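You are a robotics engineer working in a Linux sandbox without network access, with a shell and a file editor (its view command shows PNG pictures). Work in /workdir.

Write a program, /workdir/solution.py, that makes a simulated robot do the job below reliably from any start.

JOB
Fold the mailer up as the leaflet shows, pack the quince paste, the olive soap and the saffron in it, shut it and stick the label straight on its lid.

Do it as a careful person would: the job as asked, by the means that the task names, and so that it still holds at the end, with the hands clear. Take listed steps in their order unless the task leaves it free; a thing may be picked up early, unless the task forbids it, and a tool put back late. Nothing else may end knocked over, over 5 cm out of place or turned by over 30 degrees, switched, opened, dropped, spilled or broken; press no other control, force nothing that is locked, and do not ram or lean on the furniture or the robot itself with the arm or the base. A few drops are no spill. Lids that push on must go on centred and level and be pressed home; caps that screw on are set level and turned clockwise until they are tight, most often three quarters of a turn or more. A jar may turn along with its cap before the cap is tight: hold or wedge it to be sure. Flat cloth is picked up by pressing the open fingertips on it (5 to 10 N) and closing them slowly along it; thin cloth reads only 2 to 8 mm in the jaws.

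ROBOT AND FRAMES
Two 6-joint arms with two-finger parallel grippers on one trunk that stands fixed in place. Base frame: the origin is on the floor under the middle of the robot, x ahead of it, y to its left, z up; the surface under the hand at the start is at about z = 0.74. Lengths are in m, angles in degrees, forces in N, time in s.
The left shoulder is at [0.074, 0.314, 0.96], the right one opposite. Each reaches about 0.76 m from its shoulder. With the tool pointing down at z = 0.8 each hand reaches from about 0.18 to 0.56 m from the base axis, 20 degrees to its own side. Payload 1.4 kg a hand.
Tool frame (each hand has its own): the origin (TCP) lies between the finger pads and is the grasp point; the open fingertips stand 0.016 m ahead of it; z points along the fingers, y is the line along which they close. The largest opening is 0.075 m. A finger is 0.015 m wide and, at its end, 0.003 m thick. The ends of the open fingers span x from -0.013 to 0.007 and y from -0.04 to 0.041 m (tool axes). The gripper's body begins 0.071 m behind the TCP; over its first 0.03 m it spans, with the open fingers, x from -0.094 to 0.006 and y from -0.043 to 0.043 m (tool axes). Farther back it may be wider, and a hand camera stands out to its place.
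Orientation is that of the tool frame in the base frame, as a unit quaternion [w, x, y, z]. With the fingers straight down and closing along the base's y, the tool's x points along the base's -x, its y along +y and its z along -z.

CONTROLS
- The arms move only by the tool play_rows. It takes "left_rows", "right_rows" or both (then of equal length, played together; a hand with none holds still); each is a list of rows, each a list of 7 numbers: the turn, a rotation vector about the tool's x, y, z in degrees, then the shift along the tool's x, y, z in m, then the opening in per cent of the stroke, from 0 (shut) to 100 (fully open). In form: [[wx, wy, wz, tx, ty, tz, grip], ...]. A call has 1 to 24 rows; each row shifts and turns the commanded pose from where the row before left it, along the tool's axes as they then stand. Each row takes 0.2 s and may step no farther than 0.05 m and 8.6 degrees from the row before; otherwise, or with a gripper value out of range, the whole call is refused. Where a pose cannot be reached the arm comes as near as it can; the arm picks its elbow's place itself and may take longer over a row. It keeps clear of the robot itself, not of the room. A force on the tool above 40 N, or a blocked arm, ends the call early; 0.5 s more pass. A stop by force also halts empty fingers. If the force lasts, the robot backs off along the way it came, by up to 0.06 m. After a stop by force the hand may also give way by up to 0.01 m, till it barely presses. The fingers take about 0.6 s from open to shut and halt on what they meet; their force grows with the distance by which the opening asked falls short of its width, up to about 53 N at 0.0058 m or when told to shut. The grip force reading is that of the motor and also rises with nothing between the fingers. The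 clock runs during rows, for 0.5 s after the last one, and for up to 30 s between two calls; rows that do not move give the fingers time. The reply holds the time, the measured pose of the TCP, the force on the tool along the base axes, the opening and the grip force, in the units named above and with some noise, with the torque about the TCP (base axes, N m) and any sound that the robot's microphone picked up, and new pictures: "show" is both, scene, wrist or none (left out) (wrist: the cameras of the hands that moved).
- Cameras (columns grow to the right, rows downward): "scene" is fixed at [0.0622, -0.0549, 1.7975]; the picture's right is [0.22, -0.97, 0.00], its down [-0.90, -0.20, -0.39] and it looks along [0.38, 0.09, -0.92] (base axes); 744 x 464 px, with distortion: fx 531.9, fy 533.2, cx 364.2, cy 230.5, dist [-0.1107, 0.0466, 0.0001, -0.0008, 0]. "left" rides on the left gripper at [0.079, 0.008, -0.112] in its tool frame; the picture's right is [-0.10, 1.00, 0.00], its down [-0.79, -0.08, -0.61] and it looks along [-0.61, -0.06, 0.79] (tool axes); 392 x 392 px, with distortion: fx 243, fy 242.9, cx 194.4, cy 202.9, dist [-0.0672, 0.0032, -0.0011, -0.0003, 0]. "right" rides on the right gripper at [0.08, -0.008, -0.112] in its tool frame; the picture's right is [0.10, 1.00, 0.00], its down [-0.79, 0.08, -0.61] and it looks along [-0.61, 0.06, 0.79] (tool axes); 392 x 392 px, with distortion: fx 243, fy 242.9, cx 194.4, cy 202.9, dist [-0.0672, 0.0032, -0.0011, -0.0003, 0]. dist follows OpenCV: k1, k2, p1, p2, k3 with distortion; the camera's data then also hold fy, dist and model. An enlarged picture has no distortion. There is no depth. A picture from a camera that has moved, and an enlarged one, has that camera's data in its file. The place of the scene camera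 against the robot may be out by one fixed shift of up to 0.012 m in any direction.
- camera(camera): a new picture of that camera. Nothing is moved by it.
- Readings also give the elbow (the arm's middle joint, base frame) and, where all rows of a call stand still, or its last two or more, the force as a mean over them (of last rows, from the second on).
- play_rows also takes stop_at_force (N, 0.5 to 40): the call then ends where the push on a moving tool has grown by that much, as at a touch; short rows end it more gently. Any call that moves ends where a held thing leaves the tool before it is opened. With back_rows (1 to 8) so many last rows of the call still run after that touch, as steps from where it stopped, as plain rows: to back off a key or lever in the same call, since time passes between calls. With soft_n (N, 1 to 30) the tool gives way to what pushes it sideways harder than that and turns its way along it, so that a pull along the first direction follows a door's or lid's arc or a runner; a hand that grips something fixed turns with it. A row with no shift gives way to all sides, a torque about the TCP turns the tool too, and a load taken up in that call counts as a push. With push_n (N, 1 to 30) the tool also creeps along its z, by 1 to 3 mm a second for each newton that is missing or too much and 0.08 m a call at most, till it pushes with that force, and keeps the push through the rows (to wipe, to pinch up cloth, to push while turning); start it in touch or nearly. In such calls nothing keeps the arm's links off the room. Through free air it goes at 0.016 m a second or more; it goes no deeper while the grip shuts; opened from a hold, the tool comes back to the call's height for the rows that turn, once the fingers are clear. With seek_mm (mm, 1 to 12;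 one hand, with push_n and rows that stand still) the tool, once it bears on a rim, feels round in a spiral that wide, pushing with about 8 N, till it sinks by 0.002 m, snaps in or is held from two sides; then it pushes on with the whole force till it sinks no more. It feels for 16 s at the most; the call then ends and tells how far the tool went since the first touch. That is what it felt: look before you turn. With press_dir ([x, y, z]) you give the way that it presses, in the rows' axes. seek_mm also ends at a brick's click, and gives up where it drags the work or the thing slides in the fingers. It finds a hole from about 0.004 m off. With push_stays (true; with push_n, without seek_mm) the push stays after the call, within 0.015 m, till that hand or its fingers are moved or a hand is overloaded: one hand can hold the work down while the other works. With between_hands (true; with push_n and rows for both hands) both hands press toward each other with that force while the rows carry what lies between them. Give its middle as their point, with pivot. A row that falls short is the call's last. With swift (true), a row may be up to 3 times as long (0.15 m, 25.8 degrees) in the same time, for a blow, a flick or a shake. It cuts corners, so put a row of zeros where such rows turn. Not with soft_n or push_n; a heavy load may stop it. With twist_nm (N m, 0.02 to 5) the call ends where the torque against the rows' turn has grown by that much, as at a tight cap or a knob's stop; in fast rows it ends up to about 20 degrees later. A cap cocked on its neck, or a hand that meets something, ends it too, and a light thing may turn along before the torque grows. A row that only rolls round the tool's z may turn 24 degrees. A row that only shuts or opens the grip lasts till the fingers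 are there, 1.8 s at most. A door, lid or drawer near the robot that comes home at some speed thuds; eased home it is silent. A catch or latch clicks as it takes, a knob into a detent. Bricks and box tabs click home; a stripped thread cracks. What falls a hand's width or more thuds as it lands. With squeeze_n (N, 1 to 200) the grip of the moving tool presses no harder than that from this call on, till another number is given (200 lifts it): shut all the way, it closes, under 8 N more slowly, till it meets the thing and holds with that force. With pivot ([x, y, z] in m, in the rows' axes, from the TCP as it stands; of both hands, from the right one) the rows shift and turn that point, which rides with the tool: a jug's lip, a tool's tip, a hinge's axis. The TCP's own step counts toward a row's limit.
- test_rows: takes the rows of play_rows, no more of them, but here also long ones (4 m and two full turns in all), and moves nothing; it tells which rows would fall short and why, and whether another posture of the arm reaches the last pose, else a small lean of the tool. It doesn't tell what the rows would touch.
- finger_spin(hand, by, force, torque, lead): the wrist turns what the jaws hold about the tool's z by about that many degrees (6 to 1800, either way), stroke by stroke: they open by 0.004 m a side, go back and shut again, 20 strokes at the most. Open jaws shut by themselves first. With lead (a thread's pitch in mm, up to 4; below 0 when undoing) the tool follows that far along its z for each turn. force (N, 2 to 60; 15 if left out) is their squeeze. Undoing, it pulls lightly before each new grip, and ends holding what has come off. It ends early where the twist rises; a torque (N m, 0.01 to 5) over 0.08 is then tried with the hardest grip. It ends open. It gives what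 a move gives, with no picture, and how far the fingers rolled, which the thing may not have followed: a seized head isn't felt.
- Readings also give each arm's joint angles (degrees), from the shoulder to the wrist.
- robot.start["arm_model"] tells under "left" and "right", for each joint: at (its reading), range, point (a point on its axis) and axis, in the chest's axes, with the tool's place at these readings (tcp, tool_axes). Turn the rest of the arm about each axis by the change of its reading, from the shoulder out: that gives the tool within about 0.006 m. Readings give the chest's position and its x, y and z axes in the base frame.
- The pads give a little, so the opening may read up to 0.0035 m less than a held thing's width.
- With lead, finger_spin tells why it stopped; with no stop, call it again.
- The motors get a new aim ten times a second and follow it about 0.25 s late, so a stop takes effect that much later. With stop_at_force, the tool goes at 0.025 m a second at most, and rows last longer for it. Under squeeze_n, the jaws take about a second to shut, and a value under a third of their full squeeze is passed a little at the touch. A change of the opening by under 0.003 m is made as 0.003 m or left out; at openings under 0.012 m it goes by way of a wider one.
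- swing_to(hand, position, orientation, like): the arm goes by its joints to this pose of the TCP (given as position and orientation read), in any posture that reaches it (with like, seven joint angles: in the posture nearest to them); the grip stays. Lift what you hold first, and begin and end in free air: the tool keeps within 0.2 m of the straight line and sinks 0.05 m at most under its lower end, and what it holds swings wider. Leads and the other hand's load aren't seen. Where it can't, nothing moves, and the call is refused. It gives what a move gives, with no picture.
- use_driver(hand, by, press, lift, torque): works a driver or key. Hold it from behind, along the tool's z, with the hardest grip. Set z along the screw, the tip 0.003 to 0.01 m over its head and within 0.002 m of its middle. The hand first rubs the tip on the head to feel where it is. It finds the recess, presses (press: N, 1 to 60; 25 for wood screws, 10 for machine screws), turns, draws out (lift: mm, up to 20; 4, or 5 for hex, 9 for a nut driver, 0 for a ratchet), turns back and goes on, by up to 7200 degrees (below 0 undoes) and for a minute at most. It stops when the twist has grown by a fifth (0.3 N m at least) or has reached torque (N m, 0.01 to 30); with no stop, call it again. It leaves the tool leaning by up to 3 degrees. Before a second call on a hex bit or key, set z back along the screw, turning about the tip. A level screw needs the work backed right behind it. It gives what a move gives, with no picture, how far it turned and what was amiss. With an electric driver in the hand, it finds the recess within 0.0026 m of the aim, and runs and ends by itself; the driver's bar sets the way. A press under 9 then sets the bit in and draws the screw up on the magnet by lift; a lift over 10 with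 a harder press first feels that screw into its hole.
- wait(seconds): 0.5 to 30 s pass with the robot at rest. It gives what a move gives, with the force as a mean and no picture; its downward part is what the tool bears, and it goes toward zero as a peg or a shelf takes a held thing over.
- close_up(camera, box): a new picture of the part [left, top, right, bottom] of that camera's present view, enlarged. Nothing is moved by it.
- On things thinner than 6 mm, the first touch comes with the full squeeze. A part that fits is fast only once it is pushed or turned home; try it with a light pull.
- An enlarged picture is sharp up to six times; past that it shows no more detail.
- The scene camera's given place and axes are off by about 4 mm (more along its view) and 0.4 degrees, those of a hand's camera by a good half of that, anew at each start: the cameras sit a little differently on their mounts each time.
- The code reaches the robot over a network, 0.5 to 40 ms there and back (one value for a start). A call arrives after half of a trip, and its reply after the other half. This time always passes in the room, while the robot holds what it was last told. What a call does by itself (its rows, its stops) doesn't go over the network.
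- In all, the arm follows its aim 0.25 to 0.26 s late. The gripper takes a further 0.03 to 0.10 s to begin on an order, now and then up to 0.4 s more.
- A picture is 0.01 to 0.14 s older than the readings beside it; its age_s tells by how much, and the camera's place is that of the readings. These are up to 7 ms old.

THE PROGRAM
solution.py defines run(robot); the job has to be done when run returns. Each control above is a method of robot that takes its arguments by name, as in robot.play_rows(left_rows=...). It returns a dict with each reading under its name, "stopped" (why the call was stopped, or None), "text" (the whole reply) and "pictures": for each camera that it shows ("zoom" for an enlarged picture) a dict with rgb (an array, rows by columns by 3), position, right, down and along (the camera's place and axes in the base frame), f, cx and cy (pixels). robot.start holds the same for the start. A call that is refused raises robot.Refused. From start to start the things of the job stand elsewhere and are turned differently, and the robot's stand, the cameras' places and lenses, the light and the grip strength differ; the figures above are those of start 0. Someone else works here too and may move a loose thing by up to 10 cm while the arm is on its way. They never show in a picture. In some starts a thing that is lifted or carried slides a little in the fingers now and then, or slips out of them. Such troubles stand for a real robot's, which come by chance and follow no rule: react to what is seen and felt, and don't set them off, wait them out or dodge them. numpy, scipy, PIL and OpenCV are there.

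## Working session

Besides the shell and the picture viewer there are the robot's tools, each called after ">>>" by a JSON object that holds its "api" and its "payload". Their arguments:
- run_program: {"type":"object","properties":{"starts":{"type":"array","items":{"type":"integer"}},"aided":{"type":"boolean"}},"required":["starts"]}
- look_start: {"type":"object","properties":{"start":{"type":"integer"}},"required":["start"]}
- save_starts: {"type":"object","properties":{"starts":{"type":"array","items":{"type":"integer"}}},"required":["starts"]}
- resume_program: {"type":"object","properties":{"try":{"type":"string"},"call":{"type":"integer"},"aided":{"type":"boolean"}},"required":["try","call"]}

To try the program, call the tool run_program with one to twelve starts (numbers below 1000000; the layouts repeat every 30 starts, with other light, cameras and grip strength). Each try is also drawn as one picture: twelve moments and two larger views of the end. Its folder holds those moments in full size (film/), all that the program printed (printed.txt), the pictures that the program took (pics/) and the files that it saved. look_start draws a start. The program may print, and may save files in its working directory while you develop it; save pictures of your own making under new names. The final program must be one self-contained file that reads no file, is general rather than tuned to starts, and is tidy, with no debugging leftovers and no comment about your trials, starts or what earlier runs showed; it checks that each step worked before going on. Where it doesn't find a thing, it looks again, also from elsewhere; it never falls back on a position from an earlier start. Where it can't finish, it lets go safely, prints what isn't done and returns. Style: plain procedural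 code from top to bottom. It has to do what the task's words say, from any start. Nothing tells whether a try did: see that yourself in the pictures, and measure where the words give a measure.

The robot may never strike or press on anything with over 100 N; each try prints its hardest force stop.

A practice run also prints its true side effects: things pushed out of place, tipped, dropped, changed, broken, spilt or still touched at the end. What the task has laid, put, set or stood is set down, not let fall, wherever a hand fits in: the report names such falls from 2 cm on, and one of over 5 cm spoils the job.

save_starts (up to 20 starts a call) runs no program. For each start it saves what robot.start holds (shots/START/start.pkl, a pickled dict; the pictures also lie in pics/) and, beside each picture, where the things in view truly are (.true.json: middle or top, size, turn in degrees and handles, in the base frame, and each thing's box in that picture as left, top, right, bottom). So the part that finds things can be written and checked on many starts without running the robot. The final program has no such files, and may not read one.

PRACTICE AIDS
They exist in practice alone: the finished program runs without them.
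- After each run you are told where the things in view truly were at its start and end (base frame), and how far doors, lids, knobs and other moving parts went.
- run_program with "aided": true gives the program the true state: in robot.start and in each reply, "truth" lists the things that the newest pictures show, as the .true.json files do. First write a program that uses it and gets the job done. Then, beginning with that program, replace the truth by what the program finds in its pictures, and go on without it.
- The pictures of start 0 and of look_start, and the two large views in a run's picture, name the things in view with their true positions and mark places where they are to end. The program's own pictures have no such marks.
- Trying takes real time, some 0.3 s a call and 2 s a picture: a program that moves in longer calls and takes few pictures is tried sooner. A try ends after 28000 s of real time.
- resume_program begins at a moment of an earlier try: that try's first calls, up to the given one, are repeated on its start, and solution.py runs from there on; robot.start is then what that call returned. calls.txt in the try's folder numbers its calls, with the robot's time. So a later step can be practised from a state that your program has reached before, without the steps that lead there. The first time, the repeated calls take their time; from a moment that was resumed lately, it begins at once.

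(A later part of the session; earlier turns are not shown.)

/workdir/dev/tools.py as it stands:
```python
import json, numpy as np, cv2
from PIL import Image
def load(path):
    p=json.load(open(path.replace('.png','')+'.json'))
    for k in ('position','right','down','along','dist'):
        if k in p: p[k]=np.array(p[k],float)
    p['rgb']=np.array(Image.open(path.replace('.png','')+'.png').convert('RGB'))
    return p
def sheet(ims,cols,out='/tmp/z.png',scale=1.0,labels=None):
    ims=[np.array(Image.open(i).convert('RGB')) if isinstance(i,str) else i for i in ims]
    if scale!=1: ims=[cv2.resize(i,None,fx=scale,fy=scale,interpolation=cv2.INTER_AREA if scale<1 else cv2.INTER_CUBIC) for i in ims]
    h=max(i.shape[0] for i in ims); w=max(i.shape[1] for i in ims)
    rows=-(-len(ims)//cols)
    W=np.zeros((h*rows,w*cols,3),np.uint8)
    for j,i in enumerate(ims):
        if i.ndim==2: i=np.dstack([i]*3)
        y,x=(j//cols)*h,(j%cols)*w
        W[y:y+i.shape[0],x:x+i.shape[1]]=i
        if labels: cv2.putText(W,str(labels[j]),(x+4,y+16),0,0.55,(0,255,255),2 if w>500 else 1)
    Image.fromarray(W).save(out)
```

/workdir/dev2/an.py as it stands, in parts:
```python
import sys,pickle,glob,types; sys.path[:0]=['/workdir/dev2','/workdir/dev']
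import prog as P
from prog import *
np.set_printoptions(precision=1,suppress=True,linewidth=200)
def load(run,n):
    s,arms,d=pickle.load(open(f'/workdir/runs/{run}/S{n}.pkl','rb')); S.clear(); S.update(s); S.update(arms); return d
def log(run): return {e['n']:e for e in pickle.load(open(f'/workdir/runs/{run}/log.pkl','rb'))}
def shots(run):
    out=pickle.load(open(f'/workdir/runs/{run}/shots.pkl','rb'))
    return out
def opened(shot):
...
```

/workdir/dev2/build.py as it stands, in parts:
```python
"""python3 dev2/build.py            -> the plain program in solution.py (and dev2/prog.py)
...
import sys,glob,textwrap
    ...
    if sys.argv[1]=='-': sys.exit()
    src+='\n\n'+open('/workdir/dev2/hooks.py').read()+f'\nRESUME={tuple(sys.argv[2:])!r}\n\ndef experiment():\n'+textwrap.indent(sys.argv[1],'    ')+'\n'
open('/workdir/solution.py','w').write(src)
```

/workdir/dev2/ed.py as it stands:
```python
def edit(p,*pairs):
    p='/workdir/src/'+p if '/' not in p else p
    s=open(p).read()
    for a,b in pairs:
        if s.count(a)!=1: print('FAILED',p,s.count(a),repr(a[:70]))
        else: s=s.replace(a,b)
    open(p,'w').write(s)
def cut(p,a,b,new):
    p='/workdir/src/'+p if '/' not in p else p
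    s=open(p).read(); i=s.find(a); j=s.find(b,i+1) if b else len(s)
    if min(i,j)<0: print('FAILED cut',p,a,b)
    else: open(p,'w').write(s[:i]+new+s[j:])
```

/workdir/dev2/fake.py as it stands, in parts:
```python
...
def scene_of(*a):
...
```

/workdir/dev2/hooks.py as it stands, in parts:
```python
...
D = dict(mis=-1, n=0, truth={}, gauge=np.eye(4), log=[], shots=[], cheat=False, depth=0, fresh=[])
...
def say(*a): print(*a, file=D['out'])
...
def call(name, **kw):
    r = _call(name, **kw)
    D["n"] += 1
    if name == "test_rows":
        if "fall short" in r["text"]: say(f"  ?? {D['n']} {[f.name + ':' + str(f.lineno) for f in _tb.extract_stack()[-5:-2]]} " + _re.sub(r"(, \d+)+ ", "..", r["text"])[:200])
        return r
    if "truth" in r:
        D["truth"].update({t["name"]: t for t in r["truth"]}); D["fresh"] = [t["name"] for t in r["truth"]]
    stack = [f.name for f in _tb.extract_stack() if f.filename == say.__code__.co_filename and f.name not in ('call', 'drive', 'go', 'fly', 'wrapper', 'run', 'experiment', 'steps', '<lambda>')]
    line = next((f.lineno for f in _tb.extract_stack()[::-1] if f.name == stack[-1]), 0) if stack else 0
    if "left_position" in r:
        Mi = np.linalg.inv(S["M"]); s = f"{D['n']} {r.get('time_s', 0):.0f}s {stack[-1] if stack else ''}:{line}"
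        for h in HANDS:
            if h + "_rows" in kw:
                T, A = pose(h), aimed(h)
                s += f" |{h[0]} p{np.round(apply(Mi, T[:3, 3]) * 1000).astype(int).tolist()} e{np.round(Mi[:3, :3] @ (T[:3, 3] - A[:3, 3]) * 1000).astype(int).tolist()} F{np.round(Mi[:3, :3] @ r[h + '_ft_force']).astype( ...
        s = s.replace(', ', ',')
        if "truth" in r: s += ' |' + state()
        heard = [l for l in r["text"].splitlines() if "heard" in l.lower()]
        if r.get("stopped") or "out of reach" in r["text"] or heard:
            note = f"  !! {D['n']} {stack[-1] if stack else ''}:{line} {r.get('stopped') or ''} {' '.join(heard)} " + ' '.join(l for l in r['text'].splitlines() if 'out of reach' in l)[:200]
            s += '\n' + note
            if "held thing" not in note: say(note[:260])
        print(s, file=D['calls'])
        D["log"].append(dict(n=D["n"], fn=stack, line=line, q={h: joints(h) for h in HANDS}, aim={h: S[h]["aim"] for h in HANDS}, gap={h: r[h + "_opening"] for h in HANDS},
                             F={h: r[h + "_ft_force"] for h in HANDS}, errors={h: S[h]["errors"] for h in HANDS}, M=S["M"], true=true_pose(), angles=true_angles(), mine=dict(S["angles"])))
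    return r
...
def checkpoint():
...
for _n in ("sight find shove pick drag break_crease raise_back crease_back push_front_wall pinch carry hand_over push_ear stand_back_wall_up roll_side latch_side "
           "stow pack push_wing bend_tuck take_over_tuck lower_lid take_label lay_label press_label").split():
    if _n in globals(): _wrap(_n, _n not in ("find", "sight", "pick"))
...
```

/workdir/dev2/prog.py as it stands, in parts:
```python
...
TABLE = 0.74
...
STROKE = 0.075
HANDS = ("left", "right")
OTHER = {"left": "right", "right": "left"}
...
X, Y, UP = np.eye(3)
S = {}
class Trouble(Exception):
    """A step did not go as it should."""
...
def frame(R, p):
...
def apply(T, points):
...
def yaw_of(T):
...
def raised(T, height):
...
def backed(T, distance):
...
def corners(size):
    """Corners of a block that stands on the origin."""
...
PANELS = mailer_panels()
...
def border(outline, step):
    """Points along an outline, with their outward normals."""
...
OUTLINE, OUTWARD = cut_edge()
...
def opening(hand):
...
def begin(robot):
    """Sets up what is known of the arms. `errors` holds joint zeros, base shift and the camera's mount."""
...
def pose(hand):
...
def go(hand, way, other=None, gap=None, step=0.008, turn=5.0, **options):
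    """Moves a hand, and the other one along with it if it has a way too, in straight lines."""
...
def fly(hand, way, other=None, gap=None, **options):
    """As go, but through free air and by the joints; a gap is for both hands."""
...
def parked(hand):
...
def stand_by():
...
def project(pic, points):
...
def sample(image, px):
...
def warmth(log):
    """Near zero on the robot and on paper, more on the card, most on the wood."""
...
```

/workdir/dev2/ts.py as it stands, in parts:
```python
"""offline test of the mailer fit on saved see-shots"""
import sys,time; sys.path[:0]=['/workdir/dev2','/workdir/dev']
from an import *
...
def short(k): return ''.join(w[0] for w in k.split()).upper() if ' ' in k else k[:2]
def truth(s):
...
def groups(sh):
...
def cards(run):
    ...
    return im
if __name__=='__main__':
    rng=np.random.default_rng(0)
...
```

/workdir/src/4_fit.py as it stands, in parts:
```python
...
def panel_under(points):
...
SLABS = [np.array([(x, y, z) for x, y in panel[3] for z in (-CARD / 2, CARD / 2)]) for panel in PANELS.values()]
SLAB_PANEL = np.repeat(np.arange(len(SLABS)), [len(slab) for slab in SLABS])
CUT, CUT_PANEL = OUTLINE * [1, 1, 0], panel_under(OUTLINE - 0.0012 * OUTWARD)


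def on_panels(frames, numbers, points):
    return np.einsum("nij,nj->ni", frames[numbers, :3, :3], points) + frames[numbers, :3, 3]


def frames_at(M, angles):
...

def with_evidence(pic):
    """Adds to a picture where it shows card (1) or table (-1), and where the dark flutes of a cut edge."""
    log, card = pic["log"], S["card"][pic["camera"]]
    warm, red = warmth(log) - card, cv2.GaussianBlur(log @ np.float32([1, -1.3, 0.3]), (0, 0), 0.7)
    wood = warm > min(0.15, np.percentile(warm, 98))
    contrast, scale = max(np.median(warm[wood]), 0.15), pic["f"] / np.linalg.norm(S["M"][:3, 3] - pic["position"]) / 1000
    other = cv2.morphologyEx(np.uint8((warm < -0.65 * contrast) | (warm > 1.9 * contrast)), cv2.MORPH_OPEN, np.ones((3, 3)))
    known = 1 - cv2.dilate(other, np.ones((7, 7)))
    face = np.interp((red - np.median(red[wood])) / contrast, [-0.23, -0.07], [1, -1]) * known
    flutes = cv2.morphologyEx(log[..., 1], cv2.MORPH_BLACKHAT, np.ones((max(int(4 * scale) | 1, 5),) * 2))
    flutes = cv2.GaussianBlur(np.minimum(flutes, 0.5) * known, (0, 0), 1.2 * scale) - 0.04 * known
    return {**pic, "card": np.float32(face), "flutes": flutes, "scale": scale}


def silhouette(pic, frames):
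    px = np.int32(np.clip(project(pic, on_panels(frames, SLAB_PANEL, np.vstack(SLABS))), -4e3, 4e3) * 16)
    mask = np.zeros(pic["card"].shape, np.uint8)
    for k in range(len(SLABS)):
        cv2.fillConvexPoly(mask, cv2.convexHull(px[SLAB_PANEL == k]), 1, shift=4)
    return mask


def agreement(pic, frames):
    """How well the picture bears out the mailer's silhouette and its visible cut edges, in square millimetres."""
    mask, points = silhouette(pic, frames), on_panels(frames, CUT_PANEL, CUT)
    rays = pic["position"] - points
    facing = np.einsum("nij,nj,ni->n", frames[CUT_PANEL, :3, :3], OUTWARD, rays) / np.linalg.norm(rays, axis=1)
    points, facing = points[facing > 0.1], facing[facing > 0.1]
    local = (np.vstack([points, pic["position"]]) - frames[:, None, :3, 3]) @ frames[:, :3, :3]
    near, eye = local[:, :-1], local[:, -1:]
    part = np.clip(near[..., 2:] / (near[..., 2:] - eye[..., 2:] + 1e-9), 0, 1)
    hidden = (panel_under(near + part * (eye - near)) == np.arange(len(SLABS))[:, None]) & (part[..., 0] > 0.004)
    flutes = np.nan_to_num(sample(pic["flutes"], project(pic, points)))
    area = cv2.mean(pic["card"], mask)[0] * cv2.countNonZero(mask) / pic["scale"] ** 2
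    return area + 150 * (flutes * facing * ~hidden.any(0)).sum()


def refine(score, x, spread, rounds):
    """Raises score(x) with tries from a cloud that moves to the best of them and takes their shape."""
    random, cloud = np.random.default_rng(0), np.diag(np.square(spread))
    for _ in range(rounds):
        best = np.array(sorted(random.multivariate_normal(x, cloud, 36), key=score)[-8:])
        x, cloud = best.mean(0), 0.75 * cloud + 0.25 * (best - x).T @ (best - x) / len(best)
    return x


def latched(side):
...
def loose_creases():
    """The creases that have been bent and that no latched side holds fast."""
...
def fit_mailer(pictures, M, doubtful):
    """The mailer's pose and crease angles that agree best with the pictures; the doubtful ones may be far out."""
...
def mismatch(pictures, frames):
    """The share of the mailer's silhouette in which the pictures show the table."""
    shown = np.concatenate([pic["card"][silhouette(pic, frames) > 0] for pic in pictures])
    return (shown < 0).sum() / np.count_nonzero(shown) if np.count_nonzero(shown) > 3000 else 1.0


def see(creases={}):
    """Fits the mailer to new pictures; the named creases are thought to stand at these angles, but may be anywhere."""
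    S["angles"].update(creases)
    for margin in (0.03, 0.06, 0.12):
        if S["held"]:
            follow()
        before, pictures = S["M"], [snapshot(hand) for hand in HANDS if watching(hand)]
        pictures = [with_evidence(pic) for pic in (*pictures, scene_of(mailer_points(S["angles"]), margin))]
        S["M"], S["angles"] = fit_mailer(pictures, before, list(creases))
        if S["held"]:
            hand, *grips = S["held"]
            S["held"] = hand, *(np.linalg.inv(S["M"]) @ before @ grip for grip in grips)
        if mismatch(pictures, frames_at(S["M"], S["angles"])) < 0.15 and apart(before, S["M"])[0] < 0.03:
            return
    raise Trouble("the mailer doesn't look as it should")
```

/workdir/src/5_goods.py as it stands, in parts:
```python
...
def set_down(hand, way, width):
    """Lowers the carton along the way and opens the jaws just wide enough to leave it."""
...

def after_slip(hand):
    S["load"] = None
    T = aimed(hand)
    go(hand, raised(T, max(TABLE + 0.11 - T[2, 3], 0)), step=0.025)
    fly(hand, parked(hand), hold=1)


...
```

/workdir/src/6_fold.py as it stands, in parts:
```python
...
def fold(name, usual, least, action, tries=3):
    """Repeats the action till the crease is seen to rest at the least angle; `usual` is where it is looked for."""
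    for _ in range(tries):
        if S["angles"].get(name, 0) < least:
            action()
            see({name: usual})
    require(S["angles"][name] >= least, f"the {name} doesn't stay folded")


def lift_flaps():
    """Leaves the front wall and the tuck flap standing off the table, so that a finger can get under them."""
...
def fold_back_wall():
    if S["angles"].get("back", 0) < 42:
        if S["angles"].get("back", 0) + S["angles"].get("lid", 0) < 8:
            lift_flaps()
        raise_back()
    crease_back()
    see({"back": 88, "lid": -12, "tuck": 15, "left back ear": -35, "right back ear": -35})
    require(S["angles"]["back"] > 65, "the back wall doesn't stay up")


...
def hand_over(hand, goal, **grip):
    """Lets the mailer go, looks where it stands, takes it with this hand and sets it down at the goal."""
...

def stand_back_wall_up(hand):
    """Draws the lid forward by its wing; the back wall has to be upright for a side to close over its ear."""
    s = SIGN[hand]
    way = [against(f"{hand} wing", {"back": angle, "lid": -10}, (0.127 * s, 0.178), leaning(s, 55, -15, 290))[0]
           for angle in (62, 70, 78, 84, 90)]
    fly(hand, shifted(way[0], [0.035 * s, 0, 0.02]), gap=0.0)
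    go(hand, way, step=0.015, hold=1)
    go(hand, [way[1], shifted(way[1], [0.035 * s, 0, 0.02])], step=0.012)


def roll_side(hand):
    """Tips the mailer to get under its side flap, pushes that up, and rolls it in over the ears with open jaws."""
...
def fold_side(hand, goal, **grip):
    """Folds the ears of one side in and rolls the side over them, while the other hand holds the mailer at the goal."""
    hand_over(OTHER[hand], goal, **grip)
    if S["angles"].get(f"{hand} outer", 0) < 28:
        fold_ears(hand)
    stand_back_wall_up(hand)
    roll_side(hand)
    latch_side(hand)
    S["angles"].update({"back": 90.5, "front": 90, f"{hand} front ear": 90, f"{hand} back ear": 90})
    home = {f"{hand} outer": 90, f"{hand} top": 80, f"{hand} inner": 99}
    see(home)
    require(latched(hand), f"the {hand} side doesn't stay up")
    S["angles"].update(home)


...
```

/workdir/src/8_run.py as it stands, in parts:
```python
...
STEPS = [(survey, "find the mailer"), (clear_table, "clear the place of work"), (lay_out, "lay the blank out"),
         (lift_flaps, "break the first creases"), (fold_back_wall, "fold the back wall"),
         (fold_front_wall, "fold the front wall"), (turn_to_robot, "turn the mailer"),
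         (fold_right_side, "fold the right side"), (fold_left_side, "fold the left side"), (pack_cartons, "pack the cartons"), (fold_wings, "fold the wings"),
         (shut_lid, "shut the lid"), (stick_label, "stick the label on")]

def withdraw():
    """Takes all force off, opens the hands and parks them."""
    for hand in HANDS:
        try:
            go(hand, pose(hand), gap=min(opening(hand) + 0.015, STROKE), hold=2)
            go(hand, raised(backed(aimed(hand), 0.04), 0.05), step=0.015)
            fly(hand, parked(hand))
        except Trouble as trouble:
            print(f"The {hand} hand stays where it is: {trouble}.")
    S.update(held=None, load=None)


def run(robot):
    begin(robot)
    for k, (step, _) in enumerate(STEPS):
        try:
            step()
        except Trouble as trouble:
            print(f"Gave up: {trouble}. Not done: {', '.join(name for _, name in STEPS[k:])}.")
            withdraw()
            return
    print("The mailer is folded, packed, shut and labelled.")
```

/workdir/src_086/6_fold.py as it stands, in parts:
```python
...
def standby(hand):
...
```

View /tmp/z.png

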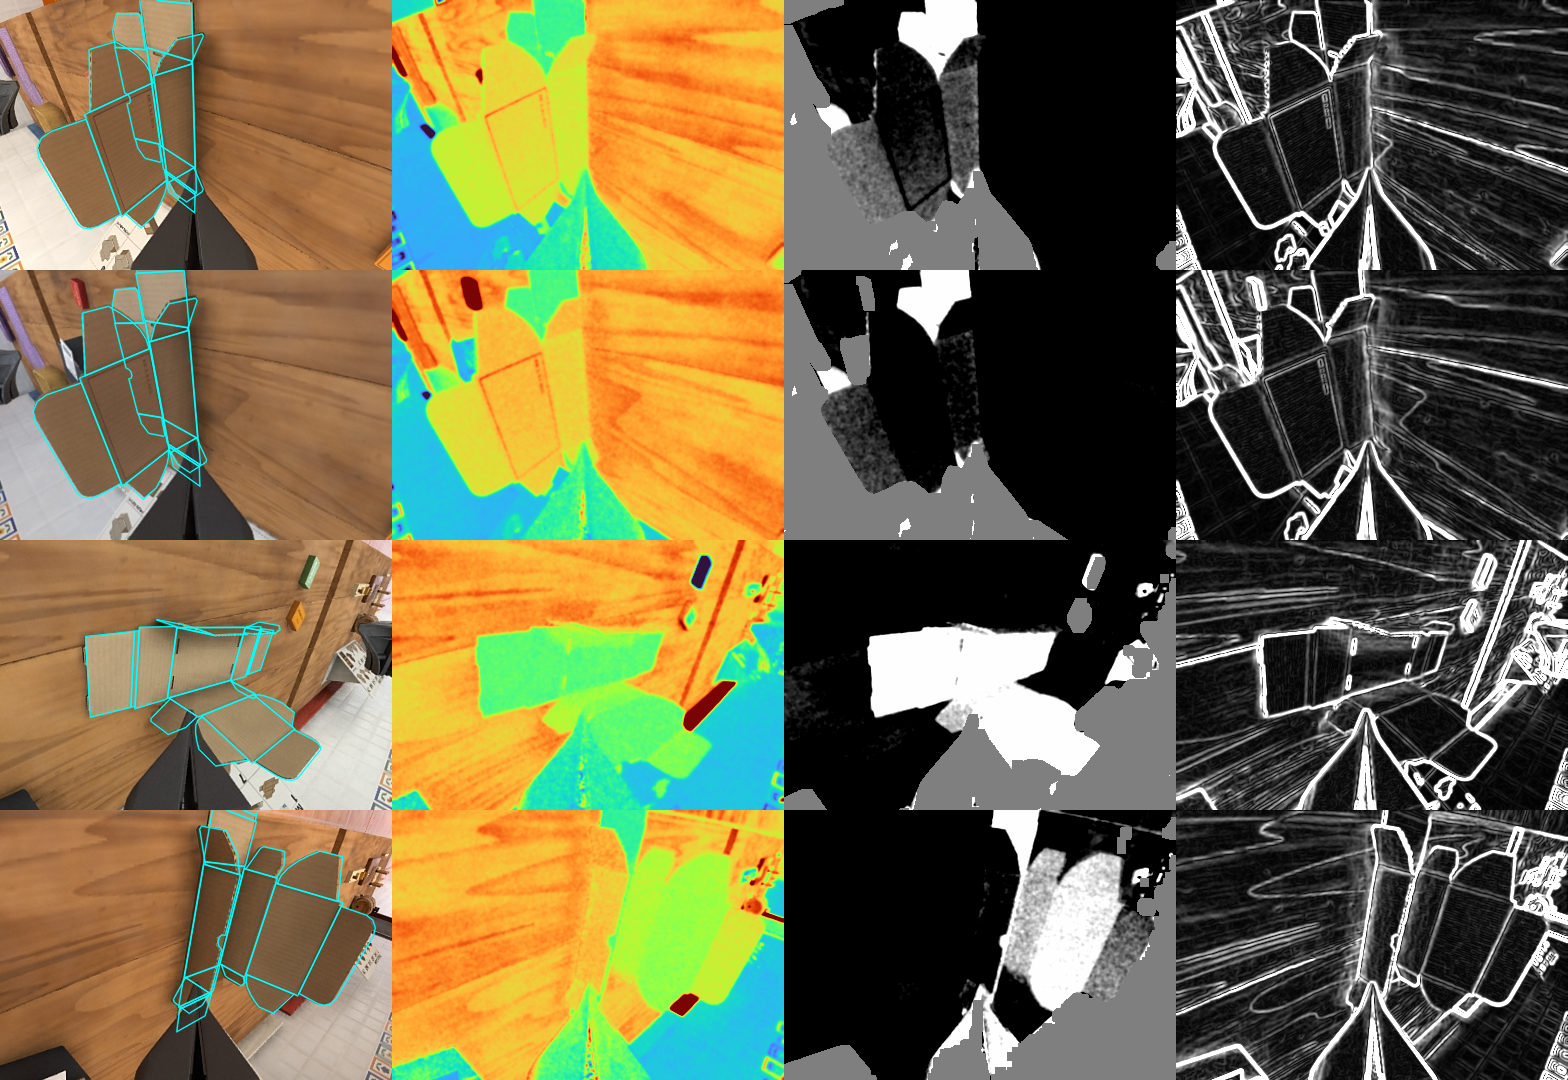

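```bash
cd /workdir && cat > /tmp/e.py <<'E'
import sys; sys.path.insert(0,'/workdir/dev2')
from ed import *
F='4_fit.py'
cut(F,'CUT, CUT_PANEL','def on_panels','''

def edge_samples():
    """Points on the cut edges and the creases with their outward normals and their panels; the cut edges come first."""
    cut = len(OUTLINE)
    points, normals = [OUTLINE * [1, 1, 0]], [OUTWARD]
    for parent, point, axis, outline in PANELS.values():
        edge, outward = border(outline, 0.005)
        if parent and not parent.endswith("top"):
            on_crease = np.linalg.norm(np.cross(edge - point, axis), axis=1) < 0.0006
            points.append(edge[on_crease])
            normals.append(outward[on_crease])
    points, normals = np.vstack(points), np.vstack(normals)
    return points, normals, panel_under(points - 0.002 * normals) % len(PANELS), np.arange(len(points)) < cut


EDGE, EDGE_OUTWARD, EDGE_PANEL, IS_CUT = edge_samples()
EDGE_ALONG = np.cross(UP, EDGE_OUTWARD)


''')
cut(F,'def with_evidence','def silhouette','''def with_evidence(pic):
    """Adds to a picture where it shows card (1) or table (-1), the way its edges run, and the dark flutes of cut card."""
    log, scale = pic["log"], pic["f"] / np.linalg.norm(S["M"][:3, 3] - pic["position"]) / 1000
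    warm, red = warmth(log) - S["card"][pic["camera"]], cv2.GaussianBlur(log @ np.float32([1, -1.3, 0.3]), (0, 0), 0.7)
    wood = warm > min(0.15, np.percentile(warm, 98))
    contrast = max(np.median(warm[wood]), 0.15)
    other = cv2.morphologyEx(np.uint8((warm < -0.65 * contrast) | (warm > 1.9 * contrast)), cv2.MORPH_OPEN, np.ones((3, 3)))
    known = 1 - cv2.dilate(other, np.ones((7, 7)))
    card = np.interp((red - np.median(red[wood])) / contrast, [-0.23, -0.07], [1, -1]) * known
    card = np.maximum(card, np.interp(log[..., 1] - np.median(log[wood, 1]), [-0.3, -0.1], [0, -1]))
    flutes = cv2.morphologyEx(log[..., 1], cv2.MORPH_BLACKHAT, np.ones((max(int(4 * scale) | 1, 5),) * 2))
    flutes = cv2.GaussianBlur(np.minimum(flutes, 0.5) * known, (0, 0), 1.2 * scale) - 0.04 * known
    smooth = cv2.GaussianBlur(np.dstack([log[..., 1], 2 * red]), (0, 0), max(scale, 0.6))
    dx, dy = (cv2.Sobel(smooth, cv2.CV_32F, *order) / 8 * max(scale, 0.6) for order in ((1, 0), (0, 1)))
    edges = np.dstack([(dx * dx - dy * dy).sum(2), 2 * (dx * dy).sum(2)]) / ((dx * dx + dy * dy).sum(2)[..., None] + 0.04 ** 2)
    return {**pic, "card": np.float32(card), "marks": np.float32(np.dstack([edges, flutes])), "scale": scale}


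''')
cut(F,'def agreement','def refine','''def agreement(pic, frames):
    """How well the picture bears out the mailer's silhouette and its visible edges, in square millimetres."""
    mask, points = silhouette(pic, frames), on_panels(frames, EDGE_PANEL, EDGE)
    local = (np.vstack([points, pic["position"]]) - frames[:, None, :3, 3]) @ frames[:, :3, :3]
    near, eye = local[:, :-1], local[:, -1:]
    part = np.clip(near[..., 2:] / (near[..., 2:] - eye[..., 2:] + 1e-9), 0, 1)
    shown = ~((panel_under(near + part * (eye - near)) == np.arange(len(SLABS))[:, None]) & (part[..., 0] > 0.006)).any(0)
    rays = (eye[EDGE_PANEL, 0] - EDGE)[shown]
    facing = np.maximum((rays * EDGE_OUTWARD[shown]).sum(1) / np.linalg.norm(rays, axis=1), 0) * IS_CUT[shown]
    px = project(pic, points[shown])
    u, v = (project(pic, on_panels(frames, EDGE_PANEL, EDGE + 0.001 * EDGE_ALONG)[shown]) - px).T / pic["scale"]
    square, skew, flutes = np.nan_to_num(sample(pic["marks"], px)).T
    lined_up = (square * (v * v - u * u) - skew * 2 * u * v) / (np.hypot(u, v) + 1e-6)
    area = cv2.mean(pic["card"], mask)[0] * cv2.countNonZero(mask) / pic["scale"] ** 2
    return WA * area + WE * lined_up.sum() + WF * flutes @ facing


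WA, WE, WF = 1, 20, 100


''')
cut('/workdir/dev2/ts.py',"if __name__",None,'''def cases(runs):
    for run in runs:
        sh=shots(run); cards(run); last=None
        for g in groups(sh):
            s=sh[g[0]]
            if last is not None and g[0]==last+1 and s['ask']==sh[last]['ask'] and s['n']-sh[last]['n']<4: last=g[-1]; continue
            last=g[-1]; Mt,at_=truth(sh[g[-1]]); ask=s['ask']; S['M']=s['M']
            start={k:(ask[k] if k in ask and abs(ask[k]-at_.get(k,ask[k]))<25 else at_.get(k,v)+(4 if 'ear' in k or k in('lid','tuck') else 0)) for k,v in {**s['angles'],**ask}.items()}
            yield run,g,s['M'],start,ask,Mt,at_,[with_evidence(opened(sh[i])) for i in g]
def one(args):
    run,cams,sets,skip=args; out=[]
    for k,v in sets.items(): setattr(P,k,v)
    for run,g,M0,start,ask,Mt,at_,pics in cases([run]):
        if skip and set(ask)<={'front','tuck'} and ask and max(ask.values())<40: continue
        S['M']=M0; S['angles']=dict(start); pics=[p for p in pics if p['camera'][0] in cams] or pics
        t0=time.process_time(); M,a=fit_mailer(pics,M0,list(ask)); E=np.linalg.inv(Mt)@M
        out.append(([E[0,3]*1e3,E[1,3]*1e3,yaw_of(E)],[a[k]-at_[k] for k in ask if k in at_],
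          f"{run[4:]} {g[0]:3d} {''.join(p['camera'][0] for p in pics)} [{E[0,3]*1e3:.1f},{E[1,3]*1e3:.1f},{yaw_of(E):.1f}] m{mismatch(pics,frames_at(M,a)):.2f} {time.process_time()-t0:.0f}s "+' '.join(f"{'*' if k in ask else ''}{short(k)}{v:.0f}/{at_.get(k,np.nan):.0f}" for k,v in a.items() if k in ask or abs(v-at_.get(k,v))>6)))
    return out
if __name__=='__main__':
    import multiprocessing,os
    cv2.setNumThreads(1); sets=eval(os.environ.get('SET','{}')); runs=[r.split('/')[-1] for a in sys.argv[3:] for r in sorted(glob.glob(f'/workdir/runs/{a}'))]
    out=sum(multiprocessing.Pool(2).map(one,[(r,sys.argv[1],sets,os.environ.get('SKIP')) for r in runs],1),[])
    lim=float(sys.argv[2])
    for e,a,t in out:
        if max(np.abs(e[:2]).max()/3,abs(e[2])/1.2,*(np.abs(a)/7),0)>lim: print(t)
    e=np.array([o[0] for o in out]); a=np.abs(sum((o[1] for o in out),[]))
    print(len(out),'mean',e.mean(0),'rms',np.sqrt((e**2).mean(0)),'angles med/90/max',np.percentile(a,[50,90,100]))
''')
E
python3 /tmp/e.py; python3 dev2/build.py -; export OMP_NUM_THREADS=1 OPENBLAS_NUM_THREADS=1; time SKIP=1 python3 dev2/ts.py lrs 0 '094_*'
```

```text
start15  93 lrs [0.6,-1.8,-0.6] m0.25 5s *tu-21/15 *ba72/92 *li-23/-11 *LBE-37/-34 *RBE-31/-34
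start19  68 lrs [1.4,-0.9,0.1] m0.18 5s *tu-20/14 *ba99/93 *li-52/-12 *LBE-34/-39 *RBE-40/-39
start19  71 lrs [2.5,-3.1,0.7] m0.04 4s *fr86/84
start19  74 lrs [0.5,-1.1,-0.1] m0.03 4s *fr82/85
start2  69 lrs [0.1,0.8,-0.4] m0.18 5s *tu25/15 *ba97/91 *li-21/-11 *LBE-0/-34 *RBE-37/-34
start28  62 lrs [1.8,-0.6,-0.1] m0.06 5s *tu-77/14 *ba98/93 *li-28/-14 *LBE-41/-40 *RBE-45/-40
start28  65 lrs [1.5,-2.2,0.1] m0.04 4s *fr88/88 LFE-21/-30
start6  55 lrs [0.9,-0.4,0.5] m0.16 5s *tu21/15 *ba98/93 *li-23/-14 *LBE-43/-40 *RBE-47/-40
start7  56 lrs [1.7,0.4,0.1] m0.14 5s *tu148/14 *ba98/92 *li-24/-12 *LBE-40/-36 *RBE-39/-36
start7  59 lrs [2.5,-4.9,1.2] m0.06 4s *fr91/85 RFE-7/-13
start7  62 lrs [-0.4,-0.9,0.3] m0.04 4s *fr82/84
11 mean [ 1.2 -1.3  0.2] rms [1.5 2.  0.5] angles med/90/max [  5.8  35.3 134.6]
real	0m34.484s
user	0m55.053s
sys	0m0.299s
```

```bash
cd /workdir && cat > /tmp/d.py <<'E'
import sys; sys.path[:0]=['/workdir/dev2','/workdir/dev']
from ts import *
from tools import sheet
Xs=[];Ys=[]
for run,g,M0,start,ask,Mt,at_,pics in cases([r.split('/')[-1] for r in sorted(glob.glob('runs/094_*'))]):
    if at_.get('back',0)<50: continue
    for p in pics:
        m=silhouette(p,frames_at(Mt,{**start,**at_})); L=cv2.GaussianBlur(p['log'],(0,0),0.7)
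        warm=warmth(L)-S['card'][p['camera']]; ok=cv2.erode(np.uint8((warm>-0.15)&(warm<0.65)),np.ones((5,5)))>0
        ins=cv2.erode(m,np.ones((7,7)))>0; ring=(cv2.dilate(m,np.ones((41,41)))>0)&(cv2.dilate(m,np.ones((9,9)))==0)&(warm>0.12)
        ref=np.median(L[(cv2.dilate(m,np.ones((81,81)))>0)&(m==0)&(warm>0.15)&ok],axis=0); D=L-ref
        for sel,y in ((ins&ok,1),(ring&ok,0)):
            v=D[sel]; v=v[np.random.default_rng(0).integers(len(v),size=1500)]; Xs.append(v); Ys+=[y]*1500
Xs=np.vstack(Xs); Ys=np.array(Ys); Fe=np.c_[Xs[:,0]-Xs[:,1],Xs[:,1]-Xs[:,2],Xs[:,1],np.ones(len(Xs))]
for cols in ([0,1,3],[0,1,2,3]):
    A=Fe[:,cols]; w=np.zeros(len(cols))
    for _ in range(25):
        pr=1/(1+np.exp(-A@w)); w+=np.linalg.solve((A*(pr*(1-pr))[:,None]).T@A+1e-3*np.eye(len(w)),A.T@(Ys-pr))
    print(w,'miss card',((A@w<0)&(Ys==1)).mean()*2,'miss wood',((A@w>0)&(Ys==0)).mean()*2)
ims=[]
for a,b in ((Fe[:,0]-0.3*Fe[:,1],Fe[:,2]),(Fe[:,0],Fe[:,1]*2)):
    H=[np.histogram2d(b[Ys==y],a[Ys==y],bins=(130,160),range=((-1,0.6),(-0.25,0.15)))[0] for y in (0,1)]
    ims.append(cv2.resize(np.uint8(np.clip(np.dstack([H[0],H[1],0*H[0]])**0.5*45,0,255))[::-1],None,fx=3,fy=3))
sheet(ims,2)
E
python3 /tmp/d.py
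```

```text
[-58.6 -29.8  -5. ] miss card 0.04202020202020202 miss wood 0.034444444444444444
[-78.4 -37.1  -8.6  -7.3] miss card 0.01612121212121212 miss wood 0.02016161616161616
```

View /tmp/z.png

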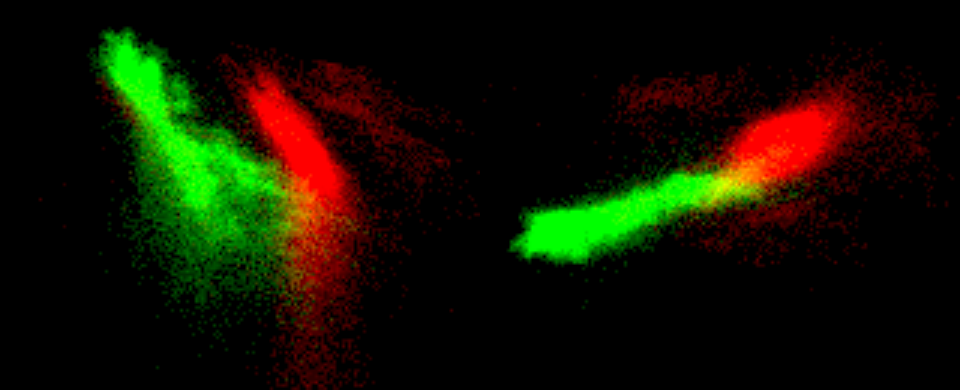

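```bash
cd /workdir && cat > /tmp/e.py <<'E'
import sys; sys.path.insert(0,'/workdir/dev2')
from ed import *
F='4_fit.py'
cut(F,'    warm, red = warmth(log) - S','    flutes = cv2.morph','''    warm, mask = warmth(log) - S["card"][pic["camera"]], silhouette(pic, frames_at(S["M"], S["angles"]))
    wood = (cv2.dilate(mask, np.ones((81, 81))) > mask) & (warm > 0.15) & (warm < 0.65)
    red, green, blue = cv2.split(cv2.GaussianBlur(log, (0, 0), 0.7) - np.median(log[wood | ~wood.any()], axis=0))
    known = 1 - cv2.dilate(cv2.morphologyEx(np.uint8((warm < -0.2) | (warm > 0.65)), cv2.MORPH_OPEN, np.ones((3, 3))), np.ones((7, 7)))
    card = np.tanh(20 * (green - red) + 9 * (blue - green) - 2.2 * np.maximum(green, -0.4) - 1.8) * known
''')
edit(F,('np.dstack([log[..., 1], 2 * red])','np.dstack([green, red - blue])'),('np.zeros(pic["card"].shape, np.uint8)','np.zeros(pic["log"].shape[:2], np.uint8)'))
edit('/workdir/dev2/ts.py',("            yield run","            S['angles']=start; yield run"))
E
python3 /tmp/e.py; python3 dev2/build.py -; export OMP_NUM_THREADS=1 OPENBLAS_NUM_THREADS=1; SKIP=1 python3 dev2/ts.py lrs 0 '094_*'; for s in 'dict(WE=0)' 'dict(WE=40)' 'dict(WF=0)' 'dict(WF=200)'; do echo $s; SET=$s SKIP=1 python3 dev2/ts.py lrs 99 '094_*'; done
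```

```text
start15  93 lrs [-0.8,-1.1,-0.3] m0.21 5s *tu21/15 *ba94/92 *li-16/-11 *LBE-35/-34 *RBE-41/-34
start19  68 lrs [-1.3,-0.2,0.2] m0.01 6s *tu18/14 *ba97/93 *li-20/-12 *LBE-39/-39 *RBE-38/-39
start19  71 lrs [0.2,-2.4,0.6] m0.02 5s *fr85/84
start19  74 lrs [0.5,-1.2,-0.1] m0.01 5s *fr82/85
start2  69 lrs [-0.8,1.0,-0.3] m0.02 6s *tu23/15 *ba97/91 *li-20/-11 *LBE-35/-34 *RBE-33/-34
start28  62 lrs [1.3,-0.4,0.0] m0.01 6s *tu16/14 *ba94/93 *li-15/-14 *LBE-38/-40 *RBE-45/-40
start28  65 lrs [1.1,-1.3,0.1] m0.04 5s *fr87/88
start6  55 lrs [-0.6,-0.5,0.5] m0.01 5s *tu20/15 *ba96/93 *li-19/-14 *LBE-41/-40 *RBE-42/-40
start7  56 lrs [-0.1,0.2,0.4] m0.09 5s *tu21/14 *ba97/92 *li-21/-12 *LBE-35/-36 *RBE-31/-36
start7  59 lrs [2.4,-0.6,0.6] m0.03 4s *fr85/85 RBE-29/-36
start7  62 lrs [-0.3,-1.1,0.3] m0.01 4s *fr82/84
11 mean [ 0.2 -0.7  0.2] rms [1.  1.1 0.4] angles med/90/max [2.5 7.6 9.5]
dict(WE=0)
11 mean [ 0.1 -0.9  0.2] rms [1.  1.4 0.4] angles med/90/max [2.3 6.8 9.8]
dict(WE=40)
11 mean [ 0.2 -1.2  0.3] rms [1.1 1.9 0.6] angles med/90/max [ 2.3  9.5 10.9]
dict(WF=0)
11 mean [ 0.2 -1.   0.3] rms [1.  1.6 0.5] angles med/90/max [ 3.   8.7 11.2]
dict(WF=200)
11 mean [ 0.2 -0.9  0.2] rms [1.1 1.4 0.5] angles med/90/max [ 2.1  6.  10. ]
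```

```bash
cd /workdir && grep -h "break_crease(tuck" runs/086_*/log.txt | sed -E 's/.*mine\[[^]]*\]//' | tr '\n' ';'; echo; cat > /tmp/e.py <<'E'
import sys; sys.path.insert(0,'/workdir/dev2')
from ed import *
edit('4_fit.py',('(shown < 0).sum()','(shown < -0.6).sum()'),(') < 0.15 and apart',') < 0.25 and apart'))
cut('8_run.py','def withdraw',None,'''def withdraw():
    """Takes all force off, lets go of everything and brings the hands well clear of the mailer."""
    if S["load"]:
        put_back(S["load"])
    for hand in sorted(HANDS, key=lambda hand: bool(S["held"]) and hand == S["held"][0]):
        T, gap = pose(hand), min(opening(hand) + 0.014, STROKE)
        clear = backed(T, 0.06)
        high = frame(standby(hand)[:3, :3], [*np.clip(clear[:2, 3], (0.28, -0.4), (0.42, 0.5)), TABLE + 0.27])
        for move in (lambda: go(hand, T, hold=1), lambda: go(hand, T, gap=gap, hold=2, squeeze_n=200),
                     lambda: go(hand, clear, step=0.015), lambda: fly(hand, [high, parked(hand)], hold=1)):
            try:
                move()
            except Trouble as trouble:
                print(f"The {hand} hand is hindered: {trouble}.")
    S.update(held=None, load=None)


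def take_stock():
    """Looks afresh at a mailer that is partly folded."""
    if S["angles"]:
        stand_by()
        see({name: S["angles"][name] for name in loose_creases()})


def attempt(step, tries=3):
    """Runs a step, and again from where things stand if it fails; tells whether it is done."""
    for again in range(tries):
        try:
            if again:
                take_stock()
            step()
            return True
        except Trouble as trouble:
            print(f"Trouble: {trouble}.")
            withdraw()
    return False


def run(robot):
    begin(robot)
    for k, (step, _) in enumerate(STEPS):
        if not attempt(step):
            print(f"Not done: {', '.join(name for _, name in STEPS[k:])}.")
            return
    print("The mailer is folded, packed, shut and labelled.")
''')
edit('5_goods.py',('''def after_slip(hand):''','''def put_back(hand):
    """Returns the carton in the hand to where it was taken from."""
    T, width = S["taken"]
    try:
        go(hand, raised(pose(hand), max(TABLE + 0.11 - pose(hand)[2, 3], 0)), step=0.02)
        fly(hand, raised(T, 0.11))
        set_down(hand, T, width)
    except Trouble as trouble:
        print(f"The carton can't be put back: {trouble}.")


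def after_slip(hand):'''))
F='6_fold.py'
edit(F,('''    stand_back_wall_up(hand)
    roll_side(hand)
''','''    stand_back_wall_up(hand)
    S["angles"].update({f"{hand} {part}": S["angles"].get(f"{hand} {part}", 0) for part in ("outer", "top", "inner")})
    roll_side(hand)
'''),('''    hand_over(OTHER[hand], goal, **grip)
    if S["angles"].get(f"{hand} outer", 0) < 28:''','''    if latched(hand):
        return
    hand_over(OTHER[hand], goal, **grip)
    if S["angles"].get(f"{hand} outer", 0) < 28:'''),
('''    if S["angles"].get("back", 0) < 42:
        if S["angles"].get("back", 0) + S["angles"].get("lid", 0) < 8:
            lift_flaps()
''','''    S["angles"] = {"back": 0, "lid": 0, **S["angles"]}
    if S["angles"]["back"] < 42:
        if S["angles"]["back"] + S["angles"]["lid"] < 8:
            lift_flaps()
'''),
('''        if S["angles"].get(name, 0) < least:''','''        if S["angles"].setdefault(name, 0) < least:'''))
H='/workdir/dev2/hooks.py'
edit(H,('''        step()
def run''','''        def traced():
            try: step()
            except Trouble as e:
                say("FAIL", e, [f"{f.name}:{f.lineno}" for f in _tb.extract_tb(e.__traceback__) if f.name not in ('wrapper', 'traced', 'require')], f"@{D['n']}"); checkpoint()
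                scene_of(apply(S["M"], corners([0.4, 0.4, 0.2])), 0); raise
        if not attempt(traced, D.get("tries", 3)): raise Trouble("gave up")
def run'''),('"stow pack','"withdraw stow pack'),("'steps', '<lambda>')]\n    line","'steps', '<lambda>', 'traced', 'attempt')]\n    line"))
E
python3 /tmp/e.py
python3 dev2/build.py - && python3 dev2/fake.py "[0,25]" 1 13 3.5 | cut -c1-150;  python3 dev2/build.py 'steps(0,99,cheat=False)'
```

```text
 fr24 tu25; fr24 tu24; fr28 tu25; fr32 tu25; fr24 tu24; fr24 tu7; fr24 tu29;
0  20 52 89 143 171 180 267 354 476 543 591 654 calls 295 views [3, 3, 3, 3] drags 2 [('olive soap', ('left', 180, 35), [0.38, 0.49]), ('saffron', ('r
25  58 89 126 180 208 217 303 391 495 562 610 674 calls 302 views [3, 3, 3, 3] drags 2 [('olive soap', ('left', 0, 20), [0.38, 0.49]), ('shove', 'quin
```

```bash
cd /workdir && grep -E "^(1[7-9][0-9]|20[0-9]) .*break_crease" runs/094_start6/calls_log.txt | sed -E 's/ break_crease//; s/\|M.*mine/m/; s/ fr[0-9]+//' | cut -c1-110
```

```text
171 185s:1350 |l p[0,254,30] e[1,0,0] F[-5,-1,2] g70 m[0.1,0.3,0.3]
173 187s:1353 |l p[-3,255,1] e[-2,0,1] F[0,-1,15] g70 m[0.1,0.3,0.3]
175 188s:1355 |l p[-2,254,2] e[-1,1,2] F[-2,0,17] g63 m[-0.6,-2.8,0.3]
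177 189s:1356 |l p[-3,253,2] e[-2,0,2] F[0,2,27] g63 m[-0.6,-2.8,0.3]
179 191s:1358 |l p[-2,253,10] e[-1,1,3] F[3,3,21] g62 m[-0.6,-2.8,0.3] tu14
181 195s:1359 |l p[-1,232,11] e[0,-8,-15] F[1,1,7] g11 m[-0.7,-1.8,0.3] tu6
183 196s:1360 |l p[1,247,36] e[2,7,7] F[6,-3,-2] g74 m[-0.7,-1.8,0.3] tu6
185 198s:1362 |l p[-2,226,70] e[-1,1,2] F[4,0,-1] g74 m[-0.7,-1.8,0.3] tu6
194 208s:1350 |l p[1,253,30] e[2,-1,0] F[-5,-1,0] g70 m[-0.0,-0.1,0.4] tu6
196 210s:1353 |l p[-1,254,2] e[0,0,2] F[0,-1,15] g70 m[-0.0,-0.1,0.4] tu6
198 212s:1355 |l p[-1,253,1] e[0,1,1] F[-1,0,18] g63 m[0.2,-2.1,0.4] tu6
200 213s:1356 |l p[-1,253,2] e[0,0,2] F[0,3,26] g61 m[0.2,-2.1,0.4] tu6
202 215s:1358 |l p[-2,253,10] e[-1,1,2] F[4,3,22] g60 m[0.2,-2.1,0.4] tu20
204 219s:1359 |l p[0,244,28] e[1,4,3] F[-2,3,14] g54 m[0.2,-2.1,0.4] tu61
206 220s:1360 |l p[0,246,34] e[1,6,6] F[1,-1,-2] g74 m[0.1,-1.1,0.4] tu28
208 221s:1362 |l p[-1,226,69] e[0,0,1] F[5,-1,-1] g75 m[0.1,-1.1,0.4] tu28
```

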